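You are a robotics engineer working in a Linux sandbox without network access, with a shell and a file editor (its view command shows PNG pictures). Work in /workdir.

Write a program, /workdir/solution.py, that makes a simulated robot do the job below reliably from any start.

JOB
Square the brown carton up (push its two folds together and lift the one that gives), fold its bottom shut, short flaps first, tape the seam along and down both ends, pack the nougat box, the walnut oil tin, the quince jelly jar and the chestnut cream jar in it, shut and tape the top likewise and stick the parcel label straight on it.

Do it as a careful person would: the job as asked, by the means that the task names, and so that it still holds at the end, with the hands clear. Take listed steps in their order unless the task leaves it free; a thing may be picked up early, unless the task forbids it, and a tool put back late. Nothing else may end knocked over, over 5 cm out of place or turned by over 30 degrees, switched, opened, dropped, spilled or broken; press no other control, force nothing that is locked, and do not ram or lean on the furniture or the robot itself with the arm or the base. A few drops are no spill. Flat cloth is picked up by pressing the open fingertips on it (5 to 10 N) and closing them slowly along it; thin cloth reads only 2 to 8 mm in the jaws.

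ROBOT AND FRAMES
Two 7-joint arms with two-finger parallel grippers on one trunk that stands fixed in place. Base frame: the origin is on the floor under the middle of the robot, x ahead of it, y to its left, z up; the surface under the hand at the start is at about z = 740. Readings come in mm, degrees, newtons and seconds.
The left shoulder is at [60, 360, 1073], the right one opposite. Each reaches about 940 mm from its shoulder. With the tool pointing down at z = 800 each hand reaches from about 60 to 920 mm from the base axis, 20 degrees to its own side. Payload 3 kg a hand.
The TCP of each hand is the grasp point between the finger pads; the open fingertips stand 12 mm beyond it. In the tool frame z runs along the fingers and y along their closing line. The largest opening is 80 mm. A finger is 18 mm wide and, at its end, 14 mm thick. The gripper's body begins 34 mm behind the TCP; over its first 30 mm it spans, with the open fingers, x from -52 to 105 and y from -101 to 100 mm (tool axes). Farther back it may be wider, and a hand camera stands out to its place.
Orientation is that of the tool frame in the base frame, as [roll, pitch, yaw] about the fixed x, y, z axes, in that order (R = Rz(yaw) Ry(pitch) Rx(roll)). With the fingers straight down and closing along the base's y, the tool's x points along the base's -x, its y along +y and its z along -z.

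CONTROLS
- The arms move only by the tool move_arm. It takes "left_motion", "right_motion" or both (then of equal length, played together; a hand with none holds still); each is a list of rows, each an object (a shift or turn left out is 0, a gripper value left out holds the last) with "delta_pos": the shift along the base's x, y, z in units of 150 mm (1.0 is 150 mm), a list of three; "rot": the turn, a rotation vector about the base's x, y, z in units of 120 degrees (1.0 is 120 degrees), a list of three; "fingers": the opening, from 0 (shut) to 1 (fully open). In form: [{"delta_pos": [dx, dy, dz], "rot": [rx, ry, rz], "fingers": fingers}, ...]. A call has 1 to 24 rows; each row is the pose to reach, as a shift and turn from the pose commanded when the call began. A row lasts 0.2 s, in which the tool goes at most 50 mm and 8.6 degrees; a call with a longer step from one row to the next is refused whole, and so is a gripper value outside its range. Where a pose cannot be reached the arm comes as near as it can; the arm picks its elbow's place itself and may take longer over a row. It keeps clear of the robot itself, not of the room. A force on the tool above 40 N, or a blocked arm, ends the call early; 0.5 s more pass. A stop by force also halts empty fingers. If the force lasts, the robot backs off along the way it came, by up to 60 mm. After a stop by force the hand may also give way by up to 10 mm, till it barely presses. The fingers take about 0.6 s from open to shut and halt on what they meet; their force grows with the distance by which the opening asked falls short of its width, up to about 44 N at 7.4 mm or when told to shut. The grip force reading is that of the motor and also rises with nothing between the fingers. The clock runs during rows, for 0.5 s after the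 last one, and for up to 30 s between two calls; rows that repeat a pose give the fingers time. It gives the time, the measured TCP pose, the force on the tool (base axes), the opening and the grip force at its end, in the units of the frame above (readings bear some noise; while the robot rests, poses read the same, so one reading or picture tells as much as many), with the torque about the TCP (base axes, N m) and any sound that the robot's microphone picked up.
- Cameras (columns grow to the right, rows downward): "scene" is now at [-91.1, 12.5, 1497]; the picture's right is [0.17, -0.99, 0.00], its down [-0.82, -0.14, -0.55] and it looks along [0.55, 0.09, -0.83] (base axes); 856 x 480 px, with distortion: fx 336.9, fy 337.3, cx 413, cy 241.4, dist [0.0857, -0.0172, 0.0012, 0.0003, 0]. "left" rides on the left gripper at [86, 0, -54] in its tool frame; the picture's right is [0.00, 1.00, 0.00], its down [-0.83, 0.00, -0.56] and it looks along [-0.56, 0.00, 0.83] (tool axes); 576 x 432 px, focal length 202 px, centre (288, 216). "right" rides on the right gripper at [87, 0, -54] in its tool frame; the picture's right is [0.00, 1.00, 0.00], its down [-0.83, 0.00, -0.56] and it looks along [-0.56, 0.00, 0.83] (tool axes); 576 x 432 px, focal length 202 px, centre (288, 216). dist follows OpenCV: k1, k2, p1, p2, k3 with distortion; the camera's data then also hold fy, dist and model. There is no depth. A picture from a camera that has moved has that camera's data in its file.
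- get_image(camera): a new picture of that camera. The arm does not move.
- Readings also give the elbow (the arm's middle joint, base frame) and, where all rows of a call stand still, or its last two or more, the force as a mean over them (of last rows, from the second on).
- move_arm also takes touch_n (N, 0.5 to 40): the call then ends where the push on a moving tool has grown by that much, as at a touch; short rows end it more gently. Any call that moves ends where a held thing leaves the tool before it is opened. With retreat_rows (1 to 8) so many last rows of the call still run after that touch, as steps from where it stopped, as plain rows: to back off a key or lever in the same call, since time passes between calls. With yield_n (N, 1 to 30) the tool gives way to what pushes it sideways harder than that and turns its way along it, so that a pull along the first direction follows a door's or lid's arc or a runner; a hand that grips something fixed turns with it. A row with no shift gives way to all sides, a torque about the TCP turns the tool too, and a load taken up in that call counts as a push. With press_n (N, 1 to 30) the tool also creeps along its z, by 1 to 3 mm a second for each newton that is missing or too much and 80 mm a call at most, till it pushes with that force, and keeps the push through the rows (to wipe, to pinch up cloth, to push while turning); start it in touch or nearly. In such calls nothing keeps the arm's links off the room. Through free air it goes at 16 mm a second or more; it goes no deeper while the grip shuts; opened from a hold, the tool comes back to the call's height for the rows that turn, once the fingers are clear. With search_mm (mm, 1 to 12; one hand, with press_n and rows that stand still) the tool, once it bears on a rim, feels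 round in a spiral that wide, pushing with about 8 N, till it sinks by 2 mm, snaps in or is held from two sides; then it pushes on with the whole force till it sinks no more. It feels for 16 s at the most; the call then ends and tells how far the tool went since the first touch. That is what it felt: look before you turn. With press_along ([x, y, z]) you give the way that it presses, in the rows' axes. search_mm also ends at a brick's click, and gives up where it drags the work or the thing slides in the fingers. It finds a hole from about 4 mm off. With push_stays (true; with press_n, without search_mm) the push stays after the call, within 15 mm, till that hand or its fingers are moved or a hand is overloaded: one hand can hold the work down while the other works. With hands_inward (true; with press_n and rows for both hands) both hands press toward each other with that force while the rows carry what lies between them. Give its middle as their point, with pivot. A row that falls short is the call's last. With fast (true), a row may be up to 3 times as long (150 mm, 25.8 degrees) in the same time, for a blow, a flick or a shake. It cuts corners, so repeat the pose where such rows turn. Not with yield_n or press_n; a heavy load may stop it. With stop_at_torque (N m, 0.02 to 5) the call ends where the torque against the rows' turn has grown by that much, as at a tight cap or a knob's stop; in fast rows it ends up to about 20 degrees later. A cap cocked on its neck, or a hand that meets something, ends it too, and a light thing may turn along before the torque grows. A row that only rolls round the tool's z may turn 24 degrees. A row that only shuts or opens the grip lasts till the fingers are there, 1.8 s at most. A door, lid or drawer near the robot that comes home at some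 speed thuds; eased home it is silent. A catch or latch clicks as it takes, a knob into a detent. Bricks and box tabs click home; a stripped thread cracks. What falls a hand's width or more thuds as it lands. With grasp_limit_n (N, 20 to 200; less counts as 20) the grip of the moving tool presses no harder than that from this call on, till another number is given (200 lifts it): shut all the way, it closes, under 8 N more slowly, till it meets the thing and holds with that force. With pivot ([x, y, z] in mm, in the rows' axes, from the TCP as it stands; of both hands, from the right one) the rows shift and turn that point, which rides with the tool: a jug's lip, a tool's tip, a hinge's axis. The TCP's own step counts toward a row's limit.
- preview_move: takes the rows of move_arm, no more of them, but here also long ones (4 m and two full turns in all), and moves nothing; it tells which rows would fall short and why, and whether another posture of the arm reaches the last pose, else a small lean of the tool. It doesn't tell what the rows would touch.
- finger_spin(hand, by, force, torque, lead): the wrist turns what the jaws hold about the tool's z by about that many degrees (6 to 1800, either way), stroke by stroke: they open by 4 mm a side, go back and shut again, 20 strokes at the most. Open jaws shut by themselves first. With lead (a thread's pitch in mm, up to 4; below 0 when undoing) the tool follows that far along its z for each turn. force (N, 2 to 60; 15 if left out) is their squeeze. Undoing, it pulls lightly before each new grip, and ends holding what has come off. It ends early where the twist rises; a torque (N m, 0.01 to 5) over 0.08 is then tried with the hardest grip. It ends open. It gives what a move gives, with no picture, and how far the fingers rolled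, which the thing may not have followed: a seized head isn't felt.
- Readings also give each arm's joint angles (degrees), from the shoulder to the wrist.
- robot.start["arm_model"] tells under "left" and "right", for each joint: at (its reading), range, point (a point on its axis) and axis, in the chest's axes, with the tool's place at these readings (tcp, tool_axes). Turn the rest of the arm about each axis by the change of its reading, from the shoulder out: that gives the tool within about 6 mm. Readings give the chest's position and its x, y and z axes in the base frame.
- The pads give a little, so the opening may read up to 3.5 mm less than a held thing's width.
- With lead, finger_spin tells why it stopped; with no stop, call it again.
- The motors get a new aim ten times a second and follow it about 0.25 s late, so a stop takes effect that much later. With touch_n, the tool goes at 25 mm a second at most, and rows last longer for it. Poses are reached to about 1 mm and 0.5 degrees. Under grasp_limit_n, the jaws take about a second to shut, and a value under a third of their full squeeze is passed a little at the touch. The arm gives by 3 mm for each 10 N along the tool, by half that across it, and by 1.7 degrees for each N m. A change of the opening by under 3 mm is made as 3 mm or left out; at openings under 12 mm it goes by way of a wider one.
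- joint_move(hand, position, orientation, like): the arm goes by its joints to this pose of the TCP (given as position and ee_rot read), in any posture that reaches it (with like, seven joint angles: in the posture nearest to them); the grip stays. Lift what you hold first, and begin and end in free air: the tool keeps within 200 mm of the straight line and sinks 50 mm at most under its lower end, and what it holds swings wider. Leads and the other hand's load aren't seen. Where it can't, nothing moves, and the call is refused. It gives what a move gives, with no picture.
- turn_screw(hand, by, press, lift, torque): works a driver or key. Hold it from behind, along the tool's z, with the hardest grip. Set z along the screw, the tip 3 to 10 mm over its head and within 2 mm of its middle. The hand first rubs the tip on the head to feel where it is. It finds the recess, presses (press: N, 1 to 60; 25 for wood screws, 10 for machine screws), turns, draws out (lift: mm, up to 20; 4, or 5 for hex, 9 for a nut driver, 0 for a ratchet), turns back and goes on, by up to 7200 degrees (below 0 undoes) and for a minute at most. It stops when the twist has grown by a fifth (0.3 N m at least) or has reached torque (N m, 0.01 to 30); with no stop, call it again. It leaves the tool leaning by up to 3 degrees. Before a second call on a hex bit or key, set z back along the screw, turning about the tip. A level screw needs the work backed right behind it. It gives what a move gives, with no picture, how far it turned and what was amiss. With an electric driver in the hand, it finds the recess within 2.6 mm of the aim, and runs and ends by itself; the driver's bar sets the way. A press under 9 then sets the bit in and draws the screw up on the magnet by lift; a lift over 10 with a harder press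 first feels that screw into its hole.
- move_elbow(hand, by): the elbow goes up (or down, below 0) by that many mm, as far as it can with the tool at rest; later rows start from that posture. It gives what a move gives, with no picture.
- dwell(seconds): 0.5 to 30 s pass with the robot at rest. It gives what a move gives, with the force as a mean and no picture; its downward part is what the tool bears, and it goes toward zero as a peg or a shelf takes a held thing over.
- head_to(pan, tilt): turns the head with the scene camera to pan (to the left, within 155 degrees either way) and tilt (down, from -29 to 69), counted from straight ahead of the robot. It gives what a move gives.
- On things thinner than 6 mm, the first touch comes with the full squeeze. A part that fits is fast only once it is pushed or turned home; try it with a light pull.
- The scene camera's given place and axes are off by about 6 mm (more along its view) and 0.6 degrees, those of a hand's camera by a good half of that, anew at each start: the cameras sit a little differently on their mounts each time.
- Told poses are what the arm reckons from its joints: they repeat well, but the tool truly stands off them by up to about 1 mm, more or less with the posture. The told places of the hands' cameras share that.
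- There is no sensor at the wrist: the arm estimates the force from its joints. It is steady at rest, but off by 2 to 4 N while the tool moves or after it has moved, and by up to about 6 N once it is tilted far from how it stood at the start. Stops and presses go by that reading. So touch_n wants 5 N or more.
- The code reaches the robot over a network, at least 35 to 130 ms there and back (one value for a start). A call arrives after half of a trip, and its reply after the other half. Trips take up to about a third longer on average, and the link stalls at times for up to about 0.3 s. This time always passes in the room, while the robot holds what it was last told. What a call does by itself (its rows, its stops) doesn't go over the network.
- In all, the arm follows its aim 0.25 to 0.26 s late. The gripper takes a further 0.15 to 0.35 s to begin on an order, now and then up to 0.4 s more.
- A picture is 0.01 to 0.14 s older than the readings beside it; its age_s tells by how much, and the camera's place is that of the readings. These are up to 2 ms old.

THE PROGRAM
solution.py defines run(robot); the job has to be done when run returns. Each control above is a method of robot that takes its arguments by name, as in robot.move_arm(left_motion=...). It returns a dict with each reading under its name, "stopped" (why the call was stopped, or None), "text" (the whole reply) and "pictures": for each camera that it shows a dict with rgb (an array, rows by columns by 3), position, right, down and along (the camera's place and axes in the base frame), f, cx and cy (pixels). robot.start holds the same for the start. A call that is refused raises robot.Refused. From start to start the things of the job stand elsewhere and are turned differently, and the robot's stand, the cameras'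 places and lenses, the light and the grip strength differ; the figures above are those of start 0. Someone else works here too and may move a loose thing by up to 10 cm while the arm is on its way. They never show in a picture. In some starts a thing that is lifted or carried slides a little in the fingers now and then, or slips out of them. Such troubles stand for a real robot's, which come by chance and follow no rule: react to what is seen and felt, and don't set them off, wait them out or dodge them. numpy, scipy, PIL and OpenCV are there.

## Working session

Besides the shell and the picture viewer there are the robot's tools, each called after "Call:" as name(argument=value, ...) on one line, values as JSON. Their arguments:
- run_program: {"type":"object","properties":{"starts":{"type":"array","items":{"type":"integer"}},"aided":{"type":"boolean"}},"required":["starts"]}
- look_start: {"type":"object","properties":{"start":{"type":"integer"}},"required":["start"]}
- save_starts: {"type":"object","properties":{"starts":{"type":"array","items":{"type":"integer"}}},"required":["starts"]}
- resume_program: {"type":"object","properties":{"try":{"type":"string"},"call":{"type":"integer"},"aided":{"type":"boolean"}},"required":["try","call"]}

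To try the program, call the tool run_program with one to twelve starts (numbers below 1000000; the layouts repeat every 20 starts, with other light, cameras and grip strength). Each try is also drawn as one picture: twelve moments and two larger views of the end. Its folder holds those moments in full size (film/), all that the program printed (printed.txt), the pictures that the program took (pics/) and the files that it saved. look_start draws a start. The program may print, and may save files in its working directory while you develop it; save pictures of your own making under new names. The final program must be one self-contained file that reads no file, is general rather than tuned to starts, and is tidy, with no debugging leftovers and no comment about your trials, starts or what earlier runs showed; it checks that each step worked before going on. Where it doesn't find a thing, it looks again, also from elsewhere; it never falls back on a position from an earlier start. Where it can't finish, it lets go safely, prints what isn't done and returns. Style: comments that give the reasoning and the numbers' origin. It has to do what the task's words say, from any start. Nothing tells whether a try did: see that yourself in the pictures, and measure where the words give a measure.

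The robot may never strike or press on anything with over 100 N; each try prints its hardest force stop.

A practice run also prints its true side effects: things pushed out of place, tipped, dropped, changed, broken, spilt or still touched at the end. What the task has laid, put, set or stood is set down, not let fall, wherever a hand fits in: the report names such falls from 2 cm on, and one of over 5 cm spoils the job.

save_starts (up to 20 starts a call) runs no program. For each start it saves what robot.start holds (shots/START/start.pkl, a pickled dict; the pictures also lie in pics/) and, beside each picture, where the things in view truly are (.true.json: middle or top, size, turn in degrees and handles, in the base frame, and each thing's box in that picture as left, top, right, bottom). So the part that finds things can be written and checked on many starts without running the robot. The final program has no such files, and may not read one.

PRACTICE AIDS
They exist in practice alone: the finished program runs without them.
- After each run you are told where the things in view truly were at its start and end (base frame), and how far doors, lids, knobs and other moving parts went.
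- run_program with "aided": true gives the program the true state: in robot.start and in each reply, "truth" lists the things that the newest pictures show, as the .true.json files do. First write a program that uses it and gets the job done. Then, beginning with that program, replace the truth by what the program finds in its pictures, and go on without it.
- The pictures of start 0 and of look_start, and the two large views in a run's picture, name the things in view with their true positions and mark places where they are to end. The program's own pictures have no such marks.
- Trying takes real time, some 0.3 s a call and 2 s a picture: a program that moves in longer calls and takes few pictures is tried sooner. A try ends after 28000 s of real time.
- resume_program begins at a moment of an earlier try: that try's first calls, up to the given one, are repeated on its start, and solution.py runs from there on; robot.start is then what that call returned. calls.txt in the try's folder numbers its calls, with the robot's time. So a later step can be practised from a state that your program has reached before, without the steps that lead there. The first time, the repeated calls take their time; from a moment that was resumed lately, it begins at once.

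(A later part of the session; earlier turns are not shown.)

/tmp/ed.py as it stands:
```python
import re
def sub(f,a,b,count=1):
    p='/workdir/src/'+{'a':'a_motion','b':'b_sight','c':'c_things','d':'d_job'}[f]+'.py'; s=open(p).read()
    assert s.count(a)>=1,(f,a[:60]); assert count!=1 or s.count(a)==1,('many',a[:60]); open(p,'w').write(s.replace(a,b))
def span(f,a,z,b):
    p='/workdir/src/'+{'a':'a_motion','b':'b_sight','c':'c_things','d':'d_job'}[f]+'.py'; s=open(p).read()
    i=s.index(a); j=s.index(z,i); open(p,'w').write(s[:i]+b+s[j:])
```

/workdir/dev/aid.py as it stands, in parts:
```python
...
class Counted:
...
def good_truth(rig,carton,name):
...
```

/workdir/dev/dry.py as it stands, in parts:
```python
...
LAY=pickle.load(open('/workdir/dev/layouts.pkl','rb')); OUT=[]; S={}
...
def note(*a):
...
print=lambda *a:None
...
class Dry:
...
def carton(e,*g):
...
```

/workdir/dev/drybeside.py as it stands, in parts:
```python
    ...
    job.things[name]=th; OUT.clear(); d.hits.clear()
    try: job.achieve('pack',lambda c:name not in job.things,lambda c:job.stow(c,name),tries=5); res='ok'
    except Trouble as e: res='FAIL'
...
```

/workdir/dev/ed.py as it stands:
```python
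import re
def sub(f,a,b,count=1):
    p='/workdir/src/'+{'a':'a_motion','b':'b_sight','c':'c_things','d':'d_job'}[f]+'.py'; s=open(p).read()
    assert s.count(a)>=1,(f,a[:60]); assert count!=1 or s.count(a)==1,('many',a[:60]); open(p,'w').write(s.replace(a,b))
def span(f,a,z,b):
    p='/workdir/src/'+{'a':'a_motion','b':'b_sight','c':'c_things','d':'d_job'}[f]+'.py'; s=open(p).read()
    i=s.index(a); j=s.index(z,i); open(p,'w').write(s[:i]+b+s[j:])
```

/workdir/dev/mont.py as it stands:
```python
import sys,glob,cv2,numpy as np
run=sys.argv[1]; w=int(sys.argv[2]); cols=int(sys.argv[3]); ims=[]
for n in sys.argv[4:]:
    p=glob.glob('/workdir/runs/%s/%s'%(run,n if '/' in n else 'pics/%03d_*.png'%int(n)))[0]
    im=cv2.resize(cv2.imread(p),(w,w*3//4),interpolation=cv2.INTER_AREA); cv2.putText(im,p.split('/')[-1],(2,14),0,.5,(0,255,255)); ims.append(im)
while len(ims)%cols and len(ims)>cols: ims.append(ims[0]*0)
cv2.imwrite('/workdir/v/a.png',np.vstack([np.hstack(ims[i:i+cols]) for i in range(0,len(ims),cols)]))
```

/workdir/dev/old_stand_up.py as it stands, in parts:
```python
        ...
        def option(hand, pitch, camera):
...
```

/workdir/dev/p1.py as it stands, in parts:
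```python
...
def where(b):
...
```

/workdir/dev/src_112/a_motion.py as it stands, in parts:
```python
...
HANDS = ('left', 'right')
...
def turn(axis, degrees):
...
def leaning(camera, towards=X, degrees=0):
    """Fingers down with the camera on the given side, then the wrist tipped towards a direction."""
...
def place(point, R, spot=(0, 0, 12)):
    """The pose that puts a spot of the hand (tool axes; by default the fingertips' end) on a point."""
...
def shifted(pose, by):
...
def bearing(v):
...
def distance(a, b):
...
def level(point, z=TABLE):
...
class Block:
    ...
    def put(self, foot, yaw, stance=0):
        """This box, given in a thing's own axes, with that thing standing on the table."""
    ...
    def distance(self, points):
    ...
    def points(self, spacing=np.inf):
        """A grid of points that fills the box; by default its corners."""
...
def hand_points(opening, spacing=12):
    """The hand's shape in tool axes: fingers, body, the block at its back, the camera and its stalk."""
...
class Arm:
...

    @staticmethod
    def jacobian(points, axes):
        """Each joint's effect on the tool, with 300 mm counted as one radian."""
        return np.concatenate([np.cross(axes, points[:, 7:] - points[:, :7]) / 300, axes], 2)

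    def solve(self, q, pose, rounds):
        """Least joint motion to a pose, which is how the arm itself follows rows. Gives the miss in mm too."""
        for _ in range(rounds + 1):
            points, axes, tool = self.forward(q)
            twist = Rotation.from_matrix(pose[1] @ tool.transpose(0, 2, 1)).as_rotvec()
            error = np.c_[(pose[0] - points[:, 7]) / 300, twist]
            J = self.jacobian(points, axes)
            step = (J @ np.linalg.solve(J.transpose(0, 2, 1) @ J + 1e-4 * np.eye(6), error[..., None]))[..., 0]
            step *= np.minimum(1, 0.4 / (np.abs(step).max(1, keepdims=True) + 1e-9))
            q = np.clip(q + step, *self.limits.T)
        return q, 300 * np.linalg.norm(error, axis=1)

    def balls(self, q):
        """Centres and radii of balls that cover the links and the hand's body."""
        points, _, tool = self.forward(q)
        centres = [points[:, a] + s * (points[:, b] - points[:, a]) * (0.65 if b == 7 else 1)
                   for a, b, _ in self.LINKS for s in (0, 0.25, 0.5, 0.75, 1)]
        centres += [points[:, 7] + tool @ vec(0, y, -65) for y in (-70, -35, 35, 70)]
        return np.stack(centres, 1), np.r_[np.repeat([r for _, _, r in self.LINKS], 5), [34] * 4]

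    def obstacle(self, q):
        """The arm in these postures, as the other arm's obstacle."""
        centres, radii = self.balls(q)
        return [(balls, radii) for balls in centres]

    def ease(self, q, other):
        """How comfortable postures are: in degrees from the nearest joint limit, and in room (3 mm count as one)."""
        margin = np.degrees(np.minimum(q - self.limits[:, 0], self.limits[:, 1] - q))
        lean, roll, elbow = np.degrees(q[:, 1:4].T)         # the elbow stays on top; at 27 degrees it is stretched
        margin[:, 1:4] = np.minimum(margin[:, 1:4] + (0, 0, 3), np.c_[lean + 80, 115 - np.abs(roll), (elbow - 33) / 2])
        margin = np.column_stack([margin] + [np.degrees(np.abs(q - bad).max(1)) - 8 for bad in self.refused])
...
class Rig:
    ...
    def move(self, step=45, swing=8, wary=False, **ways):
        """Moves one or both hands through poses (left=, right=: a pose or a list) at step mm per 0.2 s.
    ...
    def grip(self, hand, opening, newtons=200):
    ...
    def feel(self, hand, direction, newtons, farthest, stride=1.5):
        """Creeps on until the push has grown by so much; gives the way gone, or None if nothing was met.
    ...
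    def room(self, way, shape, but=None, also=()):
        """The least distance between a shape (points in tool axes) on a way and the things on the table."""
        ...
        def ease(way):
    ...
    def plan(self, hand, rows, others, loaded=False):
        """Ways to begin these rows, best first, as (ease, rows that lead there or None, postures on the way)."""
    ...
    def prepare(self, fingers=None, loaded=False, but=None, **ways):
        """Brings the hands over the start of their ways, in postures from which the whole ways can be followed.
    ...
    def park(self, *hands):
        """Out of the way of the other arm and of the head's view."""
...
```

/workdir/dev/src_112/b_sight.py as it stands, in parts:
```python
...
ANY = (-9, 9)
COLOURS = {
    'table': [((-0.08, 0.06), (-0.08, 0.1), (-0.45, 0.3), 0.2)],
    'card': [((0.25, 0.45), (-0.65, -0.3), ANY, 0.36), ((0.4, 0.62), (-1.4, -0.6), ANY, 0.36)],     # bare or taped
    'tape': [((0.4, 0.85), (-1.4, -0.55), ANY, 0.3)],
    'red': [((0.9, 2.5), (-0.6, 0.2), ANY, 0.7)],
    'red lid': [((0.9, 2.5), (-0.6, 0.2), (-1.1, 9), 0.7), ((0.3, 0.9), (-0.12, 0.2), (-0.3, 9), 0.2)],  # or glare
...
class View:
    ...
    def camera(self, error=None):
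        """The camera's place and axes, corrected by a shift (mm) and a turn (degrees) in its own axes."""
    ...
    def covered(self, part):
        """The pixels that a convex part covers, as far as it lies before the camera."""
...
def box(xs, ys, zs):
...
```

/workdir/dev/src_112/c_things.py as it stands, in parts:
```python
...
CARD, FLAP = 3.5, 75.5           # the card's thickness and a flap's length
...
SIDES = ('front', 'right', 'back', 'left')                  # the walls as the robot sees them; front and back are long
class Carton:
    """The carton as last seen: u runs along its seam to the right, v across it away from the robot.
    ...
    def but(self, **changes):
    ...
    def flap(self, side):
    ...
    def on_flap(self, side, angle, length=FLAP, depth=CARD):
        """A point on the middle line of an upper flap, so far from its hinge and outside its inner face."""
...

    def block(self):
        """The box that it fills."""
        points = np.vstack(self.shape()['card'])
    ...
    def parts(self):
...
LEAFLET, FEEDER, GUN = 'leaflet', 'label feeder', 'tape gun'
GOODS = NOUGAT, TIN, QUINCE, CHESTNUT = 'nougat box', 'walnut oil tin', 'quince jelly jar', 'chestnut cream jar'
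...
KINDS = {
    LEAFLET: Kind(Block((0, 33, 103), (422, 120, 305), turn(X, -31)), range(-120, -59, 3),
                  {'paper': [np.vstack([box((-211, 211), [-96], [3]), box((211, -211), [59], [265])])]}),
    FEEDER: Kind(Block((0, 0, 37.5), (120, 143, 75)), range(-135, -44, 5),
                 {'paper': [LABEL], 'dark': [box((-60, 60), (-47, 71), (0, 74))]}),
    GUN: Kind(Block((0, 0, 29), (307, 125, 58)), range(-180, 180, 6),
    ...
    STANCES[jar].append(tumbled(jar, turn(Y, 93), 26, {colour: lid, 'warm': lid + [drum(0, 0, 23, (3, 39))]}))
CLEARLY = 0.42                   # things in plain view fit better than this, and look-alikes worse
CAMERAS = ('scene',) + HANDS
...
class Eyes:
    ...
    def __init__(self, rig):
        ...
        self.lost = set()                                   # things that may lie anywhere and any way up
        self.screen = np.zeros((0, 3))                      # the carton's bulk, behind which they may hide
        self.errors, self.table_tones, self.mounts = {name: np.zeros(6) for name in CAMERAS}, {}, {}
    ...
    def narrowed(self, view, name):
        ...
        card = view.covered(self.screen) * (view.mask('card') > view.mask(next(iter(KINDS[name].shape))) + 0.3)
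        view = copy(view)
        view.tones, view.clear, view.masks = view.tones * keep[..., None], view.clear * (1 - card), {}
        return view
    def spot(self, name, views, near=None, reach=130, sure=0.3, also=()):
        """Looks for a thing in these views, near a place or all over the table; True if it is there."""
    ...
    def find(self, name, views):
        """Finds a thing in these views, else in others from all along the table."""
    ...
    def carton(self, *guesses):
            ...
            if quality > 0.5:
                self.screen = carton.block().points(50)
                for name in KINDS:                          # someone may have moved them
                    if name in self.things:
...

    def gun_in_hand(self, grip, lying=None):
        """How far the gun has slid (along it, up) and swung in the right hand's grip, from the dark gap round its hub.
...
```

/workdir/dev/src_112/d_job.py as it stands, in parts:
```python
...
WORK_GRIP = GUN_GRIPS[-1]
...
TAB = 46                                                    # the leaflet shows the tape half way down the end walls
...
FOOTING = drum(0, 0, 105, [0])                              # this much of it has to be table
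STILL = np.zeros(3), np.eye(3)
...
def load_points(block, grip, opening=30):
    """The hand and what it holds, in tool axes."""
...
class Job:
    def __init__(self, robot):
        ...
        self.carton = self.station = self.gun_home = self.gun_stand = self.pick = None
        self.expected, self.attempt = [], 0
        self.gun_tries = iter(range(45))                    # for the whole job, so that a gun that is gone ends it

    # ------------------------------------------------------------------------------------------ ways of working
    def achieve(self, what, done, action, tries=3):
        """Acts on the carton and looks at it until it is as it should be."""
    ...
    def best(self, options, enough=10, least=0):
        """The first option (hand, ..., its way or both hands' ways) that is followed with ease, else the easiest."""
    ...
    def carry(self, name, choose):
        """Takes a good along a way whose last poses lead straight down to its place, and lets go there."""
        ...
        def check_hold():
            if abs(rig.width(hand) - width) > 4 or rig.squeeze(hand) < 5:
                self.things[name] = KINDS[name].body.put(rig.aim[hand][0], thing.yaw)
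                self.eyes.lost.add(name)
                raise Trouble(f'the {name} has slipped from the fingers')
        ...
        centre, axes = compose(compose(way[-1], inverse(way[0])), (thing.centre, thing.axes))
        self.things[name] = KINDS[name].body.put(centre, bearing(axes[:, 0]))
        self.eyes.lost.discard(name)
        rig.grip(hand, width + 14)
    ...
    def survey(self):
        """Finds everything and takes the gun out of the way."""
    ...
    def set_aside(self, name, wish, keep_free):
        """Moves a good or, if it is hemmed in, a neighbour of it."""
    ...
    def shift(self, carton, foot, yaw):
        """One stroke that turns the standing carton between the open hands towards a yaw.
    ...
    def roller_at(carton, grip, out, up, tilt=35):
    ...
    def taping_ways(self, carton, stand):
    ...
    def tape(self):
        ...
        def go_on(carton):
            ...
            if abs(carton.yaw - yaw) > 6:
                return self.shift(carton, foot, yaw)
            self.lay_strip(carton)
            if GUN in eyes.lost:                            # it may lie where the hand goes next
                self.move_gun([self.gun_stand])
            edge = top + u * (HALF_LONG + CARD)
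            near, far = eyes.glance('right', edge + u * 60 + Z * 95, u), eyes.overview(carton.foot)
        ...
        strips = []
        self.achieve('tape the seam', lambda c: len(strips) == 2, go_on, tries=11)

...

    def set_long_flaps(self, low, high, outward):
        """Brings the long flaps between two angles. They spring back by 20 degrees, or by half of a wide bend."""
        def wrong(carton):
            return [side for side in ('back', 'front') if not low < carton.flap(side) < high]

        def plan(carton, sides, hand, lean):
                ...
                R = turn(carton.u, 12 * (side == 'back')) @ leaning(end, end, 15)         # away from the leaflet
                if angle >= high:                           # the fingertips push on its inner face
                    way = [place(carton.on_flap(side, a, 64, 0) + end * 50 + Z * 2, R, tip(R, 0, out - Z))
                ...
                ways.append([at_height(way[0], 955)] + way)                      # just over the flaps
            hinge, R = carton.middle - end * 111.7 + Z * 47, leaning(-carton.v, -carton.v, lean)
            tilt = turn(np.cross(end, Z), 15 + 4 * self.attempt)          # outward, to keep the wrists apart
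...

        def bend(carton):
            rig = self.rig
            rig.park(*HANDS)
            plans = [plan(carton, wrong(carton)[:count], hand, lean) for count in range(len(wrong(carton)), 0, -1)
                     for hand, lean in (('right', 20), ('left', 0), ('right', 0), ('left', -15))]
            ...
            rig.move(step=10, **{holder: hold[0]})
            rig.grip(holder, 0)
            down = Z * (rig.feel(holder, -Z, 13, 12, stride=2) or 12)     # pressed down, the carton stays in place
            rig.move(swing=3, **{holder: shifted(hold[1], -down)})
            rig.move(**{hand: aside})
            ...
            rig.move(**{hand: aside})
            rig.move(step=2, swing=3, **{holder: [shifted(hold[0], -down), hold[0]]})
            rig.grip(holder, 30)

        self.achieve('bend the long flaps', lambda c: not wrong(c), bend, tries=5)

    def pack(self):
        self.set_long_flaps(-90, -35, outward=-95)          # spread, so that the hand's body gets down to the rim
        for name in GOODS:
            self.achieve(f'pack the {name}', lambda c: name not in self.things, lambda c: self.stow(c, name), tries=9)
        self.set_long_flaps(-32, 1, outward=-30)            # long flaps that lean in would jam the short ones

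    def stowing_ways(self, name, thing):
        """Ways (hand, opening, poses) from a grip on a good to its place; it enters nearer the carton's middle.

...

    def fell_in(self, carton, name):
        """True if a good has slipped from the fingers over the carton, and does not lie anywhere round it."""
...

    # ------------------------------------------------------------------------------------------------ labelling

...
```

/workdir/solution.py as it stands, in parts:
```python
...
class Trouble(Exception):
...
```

```bash
cd /workdir; python3 - <<'E'
exec(open('/workdir/dev/ed.py').read())
sub('c',"""CLEARLY = 0.42 ""","""# In the carton's shade the goods' colours (as in COLOURS) are counted from that of its flaps.
INSIDE = {NOUGAT: ((-0.4, -0.1), (0.08, 9), ANY), TIN: ((-9, -0.2), (-9, 0), ANY), QUINCE: ((0.6, 9), ANY, ANY),
          CHESTNUT: ((-0.15, 0.03), (-0.9, -0.2), (-0.6, 9))}
CLEARLY = 0.42 """)
sub('c','''    def block(self):
        """The box that it fills."""''','''    def mouth(self):
        """The corners of its opening, if it stands; whatever shows between them is inside."""
        return self.middle + box((-105, 105), (-70, 70), [] if self.lying else [47]).reshape(-1, 3) @ self.axes.T

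    def block(self):
        """The box that it fills."""''')
sub('c',"""        self.screen = np.zeros((0, 3))                      # the carton's bulk, behind which they may hide""","""        self.screen = self.mouth = np.zeros((0, 3))         # the carton's bulk, which may hide them, and its opening""")
sub('c',"""        view = copy(view)
        view.tones, view.clear, view.masks = view.tones * keep[..., None], view.clear * (1 - card), {}""","""        gap, view = np.maximum(card, view.covered(self.mouth)), copy(view)
        view.tones, view.clear, view.masks = view.tones * keep[..., None], view.clear * (1 - gap), {}""")
sub('c',"self.screen = carton.block().points(50)\n","self.screen, self.mouth = carton.block().points(50), carton.mouth()\n")
sub('c','''    def gun_in_hand(self, grip, lying=None):''','''    def shows_inside(self, carton, name):
        """True if a view shows 500 square mm of a good's colour in the carton: a third of a jar's lid."""
        for view in self.views:
            flaps = np.max([view.covered(part) for part in carton.parts()[1::3]], 0) * view.clear > 0
            if flaps.any():
                tones = cv2.blur(view.tones, (3, 3))[view.covered(carton.mouth()) * view.clear > 0]
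                low, high = np.transpose(INSIDE[name]) + np.median(view.tones[flaps], 0)
                position, axes = view.camera()
                pixel = (carton.middle - position) @ axes[:, 2] / view.focal[0]
                note('    inside', name, view.name, round(np.all((tones > low) & (tones < high), 1).sum() * pixel ** 2))
                if np.all((tones > low) & (tones < high), 1).sum() * pixel ** 2 > 500:
                    return True
        return False

    def gun_in_hand(self, grip, lying=None):''')
sub('d',"""        self.expected, self.attempt = [], 0
""","""        self.expected, self.attempt = [], 0
        self.released = {}                                  # where a good has just left the fingers
""")
sub('d',"""                self.things[name] = KINDS[name].body.put(rig.aim[hand][0], thing.yaw)
""","""                self.things[name] = self.released[name] = KINDS[name].body.put(rig.aim[hand][0], thing.yaw)
""")
sub('d',"""        self.things[name] = KINDS[name].body.put(centre, bearing(axes[:, 0]))
""","""        self.things[name] = self.released[name] = KINDS[name].body.put(centre, bearing(axes[:, 0]))
""")
span('d','    def fell_in(self, carton, name):','    # ------------------------------------------------------------------------------------------------ labelling','''    def packed(self, carton, name):
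        """True once a good has left the fingers and shows in the carton, or left them over it and is nowhere else."""
        eyes, walls, good = self.eyes, carton.but(shut_above=True).block(), self.released.pop(name, None)
        if good:
            inside = eyes.shows_inside(carton, name)
            if not inside and walls.distance(good.centre) < 0:            # the others may hide it
                eyes.lost.add(name)
                inside = not eyes.spot(name, eyes.views, sure=CLEARLY, also=[walls])
            if inside:
                del self.things[name]
                good_truth(self.rig, carton, name)
        return name not in self.things

    def stow(self, carton, name):
        """Packs a good; if it is hemmed in, toppled or too far off for that, it is first stood in a better place."""
        self.eyes.find(name, self.eyes.views)
        for good in set(GOODS) & set(self.things) - {name}:
            with suppress(Trouble):                         # it may be in the way, but it isn't needed yet
                self.eyes.find(good, self.eyes.views)
        self.rig.park(*HANDS)
        try:
            self.carry(name, lambda thing: self.best(self.stowing_ways(name, thing), least=4 * (self.attempt < 2)))
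        except Cramped:
            side = np.sign((self.things[name].foot - carton.foot) @ carton.u)
            self.set_aside(name, carton.foot + carton.u * 280 * side, carton.block().points(25))

''')
span('d','    def pack(self):','    def stowing_ways(','''    def pack(self):
        self.released.clear()
        for name in GOODS:                                  # the flaps are spread, so that the hand gets down to the rim
            self.set_flaps(-90, -35 if name == GOODS[0] else -25, outward=-95, short=10)
            self.achieve(f'pack the {name}', lambda c: self.packed(c, name), lambda c: self.stow(c, name), tries=9)
        self.set_flaps(-32, 1, outward=-30, short=90)       # long flaps that lean in would jam the short ones

''')
sub('d','''    def set_long_flaps(self, low, high, outward):
        """Brings the long flaps between two angles. They spring back by 20 degrees, or by half of a wide bend."""
        def wrong(carton):
            return [side for side in ('back', 'front') if not low < carton.flap(side) < high]
''','''    def set_flaps(self, low, high, outward, short):
        """Brings the long flaps between two angles, and the short ones below a third.

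        Flaps spring back by 20 degrees, or by half of a wide bend. While one hand bends the long ones, the other
        holds the carton by a short one, and so bends that outward.
        """
        def wrong(carton):
            return [side for side in ('back', 'front') if not low < carton.flap(side) < high]

        def leaning_in(carton):
            return [side for side in HANDS if carton.flap(side) > short + 2 * self.attempt]
''')
sub('d',"                if angle >= high:                           # the fingertips push on its inner face","                if angle > low:                             # the fingertips push on its inner face")
span('d',"            plans = [plan(carton, wrong(carton)[:count]","            rig.grip(holder, 0)\n",'''            sides = wrong(carton) or ['front']
            plans = [plan(carton, sides[:count], hand, lean) for count in range(len(sides), 0, -1)
                     for hand, lean in (('right', 20), ('left', 0), ('right', 0), ('left', -15))
                     if leaning_in(carton) != [hand]]
            hand, hold, ways, both = self.best((p for p in plans if rig.room(p[-1][p[0]], hand_points(0)) > 3), 9)
            holder, aside = HANDS[hand == 'left'], both[hand][0]
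            flaps = np.where(np.isin(SIDES, sides[:len(ways)]), outward / 2 + 1, carton.flaps)
            self.expected = [carton.but(flaps=np.where(np.equal(SIDES, holder), 0, flaps))]
            edge = carton.on_flap(holder, carton.flap(holder), 68)        # the flap may lean by a finger's width
            catch = level(edge, max(edge[2], hold[0][0][2] - 9)), hold[0][1]
            rig.prepare(fingers=0, **both)
            rig.grip(holder, 40)
            rig.move(**{holder: shifted(catch, Z * 45)})
            rig.move(step=10, **{holder: [catch, hold[0]]})
''')
sub('d',"""        self.achieve('bend the long flaps', lambda c: not wrong(c), bend, tries=5)""","""        self.achieve('bend the flaps', lambda c: not wrong(c) + leaning_in(c), bend, tries=6)""")
E
grep -n "^def box" -A5 src/*.py; grep -n "    def distance" -A8 src/a_motion.py | head -14; grep -n "Eyes\.\|class Dry\|def " dev/dry.py | cut -c1-170; python3 -c "import numpy as np; print(np.__version__, np.equal(('a','b'),'a'))"
```

```text
src/b_sight.py:168:def box(xs, ys, zs):
src/b_sight.py-169-    return np.stack(np.meshgrid(xs, ys, zs, indexing='ij'), -1).reshape(-1, 3).astype(float)
src/b_sight.py-170-
src/b_sight.py-171-
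src/b_sight.py-172-def drum(x, y, radius, zs):
src/b_sight.py-173-    return np.array([vec(x, y, z) + radius * heading(a) for z in zs for a in range(0, 360, 15)])
140:    def distance(self, points):
141-        over = np.abs((points - self.centre) @ self.axes) - self.half
142-        return np.linalg.norm(np.maximum(over, 0), axis=-1) + np.minimum(over.max(-1), 0)
143-
144-    def points(self, spacing=np.inf):
145-        """A grid of points that fills the box; by default its corners."""
146-        steps = [np.linspace(-h, h, int(2 * h / spacing) + 2) for h in self.half]
147-        return np.stack(np.meshgrid(*steps, indexing='ij'), -1).reshape(-1, 3) @ self.axes.T + self.centre
148-
6:def caller():
8:def note(*a):
16:def meet(s):
23:class Dry:
25:    def __init__(s,n):
30:    def rep(s,text=''):
35:    def move_arm(s,**kw):
60:    def joint_move(s,hand,position,orientation,like):
63:    def __getattr__(s,k): return lambda **kw:s.rep()
64:def survey(e):
69:def carton(e,*g):
71:Eyes.survey=survey; Eyes.carton=carton; Eyes.view=lambda e,n:namedtuple("V","name")(n); Eyes.spot=lambda *a,**k:True; Eyes.find=lambda e,n,v:e.things[n]; Eyes.gun_in_h
72:Eyes.taped=lambda e,views,*a:S['tape'][-1] if views is e.views else len(views)>0 or OUT.append('no glance at tab')
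73:def wrapm(name,after):
75:    def g(job,*a): r=f(job,*a); after(job,*a); return r
81:def _cg(j,stands):
84:def why(rig,hand,rows,others):
99:def prep(rig,fingers=None,loaded=False,but=None,**ways):
106:def feel(rig,hand,d,n,far,stride=0): rig.slide(hand,d*far*.7); return far*.7
111:    def _skip(j): j.carton=Carton(j.station,-90,lying=False,shut_below=True,flaps=[-45,0,-45,0]); OUT.clear()
114:    def _c(j,name,choose):
115:        def ch(t):
2.3.5 [ True False]
```

```bash
cd /workdir; sed -i 's/np.equal(SIDES, holder)/np.isin(SIDES, holder)/' src/d_job.py; sed -i 's/^Eyes.taped=lambda/Eyes.shows_inside=lambda e,c,n:c.but(shut_above=True).block().distance(e.things[n].centre)<0\nEyes.taped=lambda/' dev/dry.py; sed -i 's/lambda c:name not in job.things/lambda c:job.packed(c,name)/' dev/drybeside.py; dev/rs; cat > dev/dry125.py <<'E'
exec(open('/workdir/dev/dry.py').read().split('for n in map(int')[0])
n=5; S.update(L=LAY[n],tape={1:0,-1:0},label=0,drawn=0,things={}); OUT.clear(); d=Dry(n)
r=Counted(d); r.first=d.start; job=Job(r); S['job']=job; job.survey()
P=lambda *a:sys.stdout.write(' '.join(map(str,a))+'\n')
P(job.station,job.gun_stand,[(k,v.foot.round()) for k,v in job.things.items()])
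for g in GOODS: del job.things[g]
job.rig.park(*HANDS)
for foot in ((475,-170),(490,-167),(505,-167),(520,-167)):
  for yaw in (-67,-60,-50):
    c=Carton(foot,yaw,False,True,flaps=(40,86,40,86)); W=list(job.taping_ways(c,job.gun_stand))
    strip=[job.roller_at(c,WORK_GRIP,*s) for s in ((190,0),(150,-TAB),(126,-TAB),(126,12),(110,12,15),(-25,12,15),(-5,112,25),(180,70),(190,0))]
    P(foot,yaw,'room',round(job.rig.room(strip,load_points(KINDS[GUN].body,WORK_GRIP),GUN)),[round(job.rig.ease(right=w[2])) for w in W])
E
python3 dev/dry125.py 2>&1 | tail -15; sed -n '/def gun_stands/,/def room_at_gun/p' src/d_job.py
```

```text
[ 460. -370.  740.] (array([ 420., -870.,  740.]), 195) [('leaflet', array([ 717., -340.,  740.])), ('label feeder', array([566.,  27., 740.])), ('tape gun', array([ 420., -870.,  740.])), ('nougat box', array([380.,  33., 740.])), ('walnut oil tin', array([329., -63., 740.])), ('quince jelly jar', array([284.,  11., 740.])), ('chestnut cream jar', array([342., 148., 740.])), ('oddments', array([ 560., -295.,  740.]))]
(475, -170) -67 room 17 [13, 13]
(475, -170) -60 room -5 []
(475, -170) -50 room -32 []
(490, -167) -67 room 4 [13, 13]
(490, -167) -60 room -18 []
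(490, -167) -50 room -45 []
(505, -167) -67 room -9 []
(505, -167) -60 room -29 []
(505, -167) -50 room -58 []
(520, -167) -67 room -21 []
(520, -167) -60 room -42 []
(520, -167) -50 room -60 []
    def gun_stands(self):
        """Places (foot, yaw) for the gun beside the station, with its head towards the robot, as it is taken up."""
        wish, stands = self.station - X * 40 - Y * 450, []
        for width, yaw in product((720, 660), (195, 170, 180, 220, 145)):     # the hands' room beside the flat carton
            cloud = KINDS[GUN].body.points(25) @ turn(Z, yaw).T
            bench = Block(self.station - Y * 30, (330, width, 300))
            foot = self.free_place(wish, cloud, cloud * 0.9, but=[GUN], also=[bench])
            if foot is not None and self.rig.ease(right=[on_gun((foot, yaw), WORK_GRIP)]) > 8:
                stands.append((foot, yaw))
        return sorted(stands, key=lambda stand: stand[0][0] > wish[0] + 60)   # far out, a slip takes it out of reach

    def gun_at(self, stand, slack):
        gun = self.things[GUN]
        return not gun.stance and distance(gun.foot, stand[0]) < slack and abs(wrap(gun.yaw - stand[1])) < slack / 2.5

    def move_gun(self, stands):
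        """Brings the gun to the first of these stands that it can be taken to, and gives that stand."""
        rig, eyes = self.rig, self.eyes
        if not stands:
            raise Trouble('there is no place for the tape gun')
        for _ in self.gun_tries:
            rig.park('left')
            foot = eyes.find(GUN, [eyes.view('right'), eyes.view('scene')]).foot
            for stand in stands:
                if self.gun_at(stand, 25):
                    eyes.lost.discard(GUN)
                    return stand
            with self.gun_mishaps():
                rig.park('left')                            # it may have helped with the search
                if GUN in eyes.lost and (close := eyes.glance('right', level(foot - X * 60, 1020), -X)):
                    eyes.spot(GUN, close, foot)
                try:
                    if self.things[GUN].stance > 1:
                        self.topple_gun()
                    elif self.things[GUN].stance:
                        self.turn_gun_over(stands)
                    else:
                        self.carry_gun(stands)
                except Cramped:
                    if self.pick:
                        raise
                    self.drag_gun(stands)
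        raise Trouble('could not move the tape gun')

    @contextmanager
    def gun_mishaps(self):
        """After a mishap, a gun that is still in the hand goes back where it was taken from."""
        rig, self.pick = self.rig, None
        try:
            yield
        except Trouble as trouble:
            print(f'While working with the tape gun: {trouble}')
            note('TROUBLE gun', trouble)
            if self.pick:
                self.eyes.lost.add(GUN)
                with suppress(Trouble):
                    if 15 < rig.width('right') < 30 and rig.squeeze('right') > 5:
                        if distance(rig.aim['right'][0], self.pick[0]) > 30:
                            rig.prepare(loaded=True, but=GUN, right=[self.pick])
                        self.set_gun_down(self.pick)
            self.back_off()

    def room_at_gun(self, way, opening=60):
```

```bash
cd /workdir; python3 dev/mont.py 113_start125 400 4 971 973 975 1039 1047 1067 1087 1089 1091 1093 1098 1100 2>&1 | tail -1 || true; ls runs/113_start125/pics | grep png | sort -n | awk -F_ '$1>1090 && $1<1200' | sed 's/.png//' | tr '\n' ' '
```

```text
IndexError: list index out of range
1091_right 1107_scene 1109_left 1111_right 1125_right 1130_scene 1132_left 1134_right 1138_scene 1140_left 1142_right 1156_right 1161_scene 1163_left 1165_right 1169_scene 1171_left 1173_right 1187_right 1192_scene 1194_left 1196_right 
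```

```bash
cd /workdir; python3 - <<'E'
exec(open('/workdir/dev/ed.py').read())
sub('d',"""                return self.shift(carton, foot, yaw)
            self.lay_strip(carton)
""","""                return self.shift(carton, foot, yaw)
            if not any(self.taping_ways(carton, self.gun_stand)):         # it has strayed too near to something
                return self.shift(carton, foot, yaw + 45)   # turning it aside and back brings it to its place
            self.lay_strip(carton)
""")
sub('d',"len(strips) == 2, go_on, tries=11)","len(strips) == 2, go_on, tries=15)")
import glob,re,numpy as np
P={}
for f in sorted(glob.glob('runs/*/log.txt')):
    if int(f[5:8])<80: continue
    for l in open(f):
        m=re.match(r'    packed (.*?) \[(.*?)\] (\S+) (\S+)',l)
        if m: P.setdefault(m[1],[]).append(np.r_[np.array(m[2].split(),float),float(m[4])])
for k,v in P.items(): v=np.array(v); v=v[np.abs(v[:,:2]).max(1)<110]; print(k,len(v),np.percentile(v,[0,10,50,90,100],axis=0).round(0).T.tolist())
E
dev/rs; export OMP_NUM_THREADS=1; (timeout 500 python3 dev/drybeside.py 1 10 > /tmp/b1 2>&1 & timeout 500 python3 dev/drybeside.py 2 10 > /tmp/b2 2>&1; wait); cut -c1-110 /tmp/b1 /tmp/b2
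```

```text
nougat box 34 [[-2.0, -1.0, 0.0, 1.0, 1.0], [-33.0, -32.0, -30.0, -28.0, -23.0], [20.0, 20.0, 21.0, 21.0, 21.0], [0.0, 0.0, 0.0, 0.0, 0.0]]
walnut oil tin 34 [[-5.0, -1.0, 0.0, 1.0, 3.0], [38.0, 44.0, 46.0, 48.0, 55.0], [21.0, 37.0, 37.0, 37.0, 58.0], [0.0, 0.0, 0.0, 0.0, 90.0]]
quince jelly jar 35 [[-56.0, -56.0, -54.0, -53.0, -48.0], [0.0, 1.0, 2.0, 6.0, 7.0], [38.0, 38.0, 38.0, 38.0, 39.0], [0.0, 0.0, 0.0, 0.0, 180.0]]
chestnut cream jar 35 [[49.0, 52.0, 54.0, 56.0, 58.0], [1.0, 2.0, 3.0, 5.0, 7.0], [38.0, 38.0, 38.0, 38.0, 38.0], [0.0, 0.0, 0.0, 0.0, 0.0]]
FAIL L9 quince st1 gap 36 at [-186.  -49.] yaw 60 (13s): aside quince jelly jar; TROUBLE pack the quince jelly
FAIL L5 chestn st1 gap 29 at [-175.  -51.] yaw 72 (15s): aside chestnut cream jar; TROUBLE pack the chestnut c
ok L19 nougat st0 gap 41 at [-187.   58.] yaw 106 (13s): aside nougat box; slide [-57.  94.] {'slide_away/noug
ok L18 walnut st0 gap 44 at [-188.    4.] yaw -49 (9s): aside walnut oil tin 
ok L8 quince st0 gap 54 at [-184. -120.] yaw 101 (10s):  
FAIL L17 walnut st0 gap 22 at [-165.   92.] yaw 123 (9s): aside walnut oil tin; TROUBLE pack the walnut oil ti
FAIL L16 walnut st0 gap 15 at [-156.    3.] yaw -176 (14s): aside walnut oil tin; TROUBLE pack the walnut oil 
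FAIL L1 nougat st0 gap 6 at [-168.   75.] yaw -23 (63s): aside nougat box; aside walnut oil tin; TROUBLE pack 
ok L11 chestn st1 gap 35 at [-180.   94.] yaw -133 (17s): aside chestnut cream jar 
ok L6 walnut st0 gap 36 at [-178.  -57.] yaw -12 (8s): aside walnut oil tin 
FAIL L16 walnut st0 gap 49 at [-177. -106.] yaw 128 (14s): aside walnut oil tin; TROUBLE pack the walnut oil t
ok L16 quince st0 gap 41 at [-188.   48.] yaw 52 (11s):  
FAIL L0 nougat st0 gap 6 at [-156.  102.] yaw -173 (96s): aside nougat box; TROUBLE pack the nougat box is hem
FAIL L19 walnut st0 gap 10 at [-153.   50.] yaw -54 (15s): aside walnut oil tin; TROUBLE pack the walnut oil t
ok L9 nougat st0 gap 21 at [-182.   47.] yaw -147 (7s): aside nougat box 
ok L11 quince st0 gap 26 at [-162.   94.] yaw 67 (11s): aside quince jelly jar 
ok L9 chestn st0 gap 9 at [-155.   50.] yaw 27 (13s): aside chestnut cream jar 
ok L15 quince st0 gap 36 at [-178.  -30.] yaw -103 (9s):  
ok L15 quince st0 gap 40 at [-186.   65.] yaw 116 (9s):  
ok L17 quince st1 gap 14 at [-141.  111.] yaw -167 (12s): aside quince jelly jar 
```

```bash
cd /workdir; python3 - <<'E'
exec(open('/workdir/dev/ed.py').read())
sub('d','''    def set_flaps(self, low, high, outward, short):''','''    @staticmethod
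    def way_to_flap(carton, side, lean):
        """Poses for open fingers that come down round a short flap's edge, however it leans, and set it upright."""
        upright, edge = (carton.on_flap(side, angle, 66, CARD / 2) for angle in (0, carton.flap(side)))
        edge[2] = max(edge[2], upright[2] - 9)              # any lower, the hand would rest on the long flaps
        return [(point, leaning(-carton.v, -carton.v, lean)) for point in (edge + Z * 45, edge, upright)]

    def take_flap(self, hand, way):
        rig = self.rig
        rig.grip(hand, 40)
        rig.move(**{hand: way[0]})
        rig.move(step=10, **{hand: way[1:3]})
        rig.grip(hand, 0)

    def pull(self, carton, farthest, but=None):
        """Draws the open carton along its length by a short flap, as far as there is room."""
        rig, hands = self.rig, HANDS if farthest < 0 else HANDS[::-1]

        def options():
            for share, hand, lean in product((1, 0.7, 0.4), hands, (0, 20, -15)):
                by, way = carton.u * farthest * share, self.way_to_flap(carton, hands[0], lean)
                if (rig.room([STILL, shifted(STILL, by)], carton.block().points(25), but) > 5
                        and self.eyes.table.distance(carton.foot + by + FOOTING * 0.7).max() < 0):
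                    yield hand, by, way + [shifted(way[-1], by)]

        rig.park(*HANDS)
        hand, by, way = self.best(option for option in options() if rig.room(option[-1], hand_points(40)) > 3)
        note('  pull', by)
        self.expected = [carton.but(foot=carton.foot + by)]
        rig.prepare(**{hand: way})
        self.take_flap(hand, way)
        rig.move(step=8, **{hand: way[-1]})
        rig.grip(hand, 30)

    def set_flaps(self, low, high, outward, short):''')
span('d',"            hinge, R = carton.middle - end * 111.7","        def bend(carton):",'''            holder, tilt = HANDS[hand == 'left'], turn(np.cross(end, Z), 15 + 4 * self.attempt)
            hold = self.way_to_flap(carton, holder, lean)   # it then tilts outward, to keep the wrists apart
            hold.append((hold[-1][0] - Z * 66 + tilt @ Z * 66, tilt @ hold[-1][1]))
            whole = [shifted(ways[0][0], end * 170)] * len(hold) + sum(ways, [])
            return hand, hold, ways, {hand: whole, holder: hold + hold[-1:] * (len(whole) - len(hold))}

''')
span('d',"            edge = carton.on_flap(holder, carton.flap(holder), 68)","            down = Z * (rig.feel(holder",'''            rig.prepare(fingers=0, **both)
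            self.take_flap(holder, hold)
''')
sub('d',"rig.move(swing=3, **{holder: shifted(hold[1], -down)})","rig.move(swing=3, **{holder: shifted(hold[3], -down)})")
sub('d',"[shifted(hold[0], -down), hold[0]]})","[shifted(hold[2], -down), hold[2]]})")
sub('d',"""        self.released.clear()
        for name in GOODS: ""","""        def astray(carton):
            return (home - carton.foot) @ carton.u

        home = self.carton.foot
        self.released.clear()
        for name in GOODS: """)
sub('d',"""lambda c: self.stow(c, name), tries=9)
""","""lambda c: self.stow(c, name), tries=9)
            with suppress(Trouble):                         # it may have been drawn aside for this good
                self.achieve('draw the carton back', lambda c: abs(astray(c)) < 45, lambda c: self.pull(c, astray(c)), 1)
""")
sub('d',"""            self.set_aside(name, carton.foot + carton.u * 280 * side, carton.block().points(25))

""","""            try:
                self.set_aside(name, carton.foot + carton.u * 280 * side, carton.block().points(25))
            except Cramped:                                 # it may have fallen so near that the hand has no room
                if carton.block().distance(self.things[name].foot) > 130:
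                    raise
                self.pull(carton, -140 * side, but=name)

""")
sub('d','''        """Packs a good; if it is hemmed in, toppled or too far off for that, it is first stood in a better place."""''','''        """Packs a good; if it is hemmed in, toppled or too far off for that, it first gets a better place."""''')
E
sed -n '/    def room(self/,/^$/p' src/a_motion.py; dev/rs; sed -i 's/tries=5/tries=6/' dev/drybeside.py; export OMP_NUM_THREADS=1; (timeout 550 python3 dev/drybeside.py 1 10 > /tmp/b1 2>&1 & timeout 550 python3 dev/drybeside.py 2 10 > /tmp/b2 2>&1; wait); sed 's/aside [a-z ]*/A/g; s/TROUBLE pack the/T/g' /tmp/b1 /tmp/b2 | cut -c1-150
```

```text
    def room(self, way, shape, but=None, also=()):
        """The least distance between a shape (points in tool axes) on a way and the things on the table."""
        points = np.vstack([shape @ R.T + p for p, R in subdivide({0: way[0]}, {0: way}, 20, 10)[0]])
        blocks = [thing for name, thing in self.things.items() if name != but] + list(also)
        return min((block.distance(points).min() for block in blocks), default=np.inf)

ok L9 quince st1 gap 36 at [-186.  -49.] yaw 60 (19s): A
ok L5 chestn st1 gap 29 at [-175.  -51.] yaw 72 (21s): A
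ok L19 nougat st0 gap 41 at [-187.   58.] yaw 106 (13s): A; slide [-57.  94.] {'slide_away/noug': -7}
ok L18 walnut st0 gap 44 at [-188.    4.] yaw -49 (9s): A
ok L8 quince st0 gap 54 at [-184. -120.] yaw 101 (10s):  
ok L17 walnut st0 gap 22 at [-165.   92.] yaw 123 (8s): A
ok L16 walnut st0 gap 15 at [-156.    3.] yaw -176 (16s): A
ok L1 nougat st0 gap 6 at [-168.   75.] yaw -23 (32s): A; A
ok L11 chestn st1 gap 35 at [-180.   94.] yaw -133 (16s): A
ok L6 walnut st0 gap 36 at [-178.  -57.] yaw -12 (7s): A
ok L16 walnut st0 gap 49 at [-177. -106.] yaw 128 (16s): A
ok L16 quince st0 gap 41 at [-188.   48.] yaw 52 (11s):  
ok L0 nougat st0 gap 6 at [-156.  102.] yaw -173 (34s): A; slide [-101.   60.] {'slide_away/noug': -7}
ok L19 walnut st0 gap 10 at [-153.   50.] yaw -54 (14s): A
ok L9 nougat st0 gap 21 at [-182.   47.] yaw -147 (8s): A
ok L11 quince st0 gap 26 at [-162.   94.] yaw 67 (10s): A
ok L9 chestn st0 gap 9 at [-155.   50.] yaw 27 (14s): A
ok L15 quince st0 gap 36 at [-178.  -30.] yaw -103 (9s):  
ok L15 quince st0 gap 40 at [-186.   65.] yaw 116 (9s):  
ok L17 quince st1 gap 14 at [-141.  111.] yaw -167 (12s): A
```

```bash
cd /workdir; cat > dev/t_pack.py <<'E'

_pack,_carry=Job.pack,Job.carry
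TODO={}
def pack(job):
    rig,c=job.rig,job.carton; rng=np.random.default_rng(int(abs(job.gun_home.foot[0]*1000)))
    side=rng.choice(['left','right']); to=rng.choice([38,50,65]); R=leaning(-c.v,c.v,20)
    arc=[place(c.on_flap(side,a,76)-3*c.wall(side)[2],R,EDGE) for a in np.linspace(c.flap(side),to,12)]
    rig.park('left'); rig.prepare(fingers=0,right=arc)
    rig.move(right=[at_height(arc[0],c.middle[2]+210),shifted(arc[0],Z*20)]); rig.move(right=shifted(arc[0],Z*6),step=5); rig.feel('right',-Z,5,13)
    rig.move(right=arc[1:],step=4); rig.slide('right',Z*80); job.carton=job.eyes.carton(c); tr(rig,'LEANED %s %d'%(side,to))
    names=list(rng.permutation(GOODS)); TODO[names[0]]=vec(-rng.uniform(148,165),rng.uniform(-70,40)); TODO[names[1]]=None
    note('PLAN',TODO); _pack(job)
    for n in GOODS: good_truth(rig,job.carton,n)
def carry(job,name,choose):
    rig,c=job.rig,job.carton
    if name not in TODO or 'stow' not in choose.__qualname__: return _carry(job,name,choose)
    hand,_,way=job.take(name,choose); spot=TODO.pop(name); yaw=job.things[name].yaw
    rig.move(step=10,**{hand:shifted(way[0],Z*15)}); rig.move(step=30,**{hand:way[1:-3]})
    if spot is None: rig.move(step=15,**{hand:shifted(way[-2],Z*25)})
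    else: rig.move(step=15,**{hand:(level(c.foot+c.u*spot[0]+c.v*spot[1],915),way[-4][1])})
    rig.grip(hand,min(80,rig.width(hand)+14)); rig.call('dwell',seconds=2)
    job.things[name]=job.released[name]=KINDS[name].body.put(rig.aim[hand][0],yaw); job.eyes.lost.add(name)
    raise Trouble('LET GO %s %s'%(name,spot))
Job.pack,Job.carry=pack,carry
E
dev/rs until=7; cat dev/t_pack.py >> solution.py; python3 -c "compile(open('solution.py').read(),'s','exec')"
```

```text
(no output)
```

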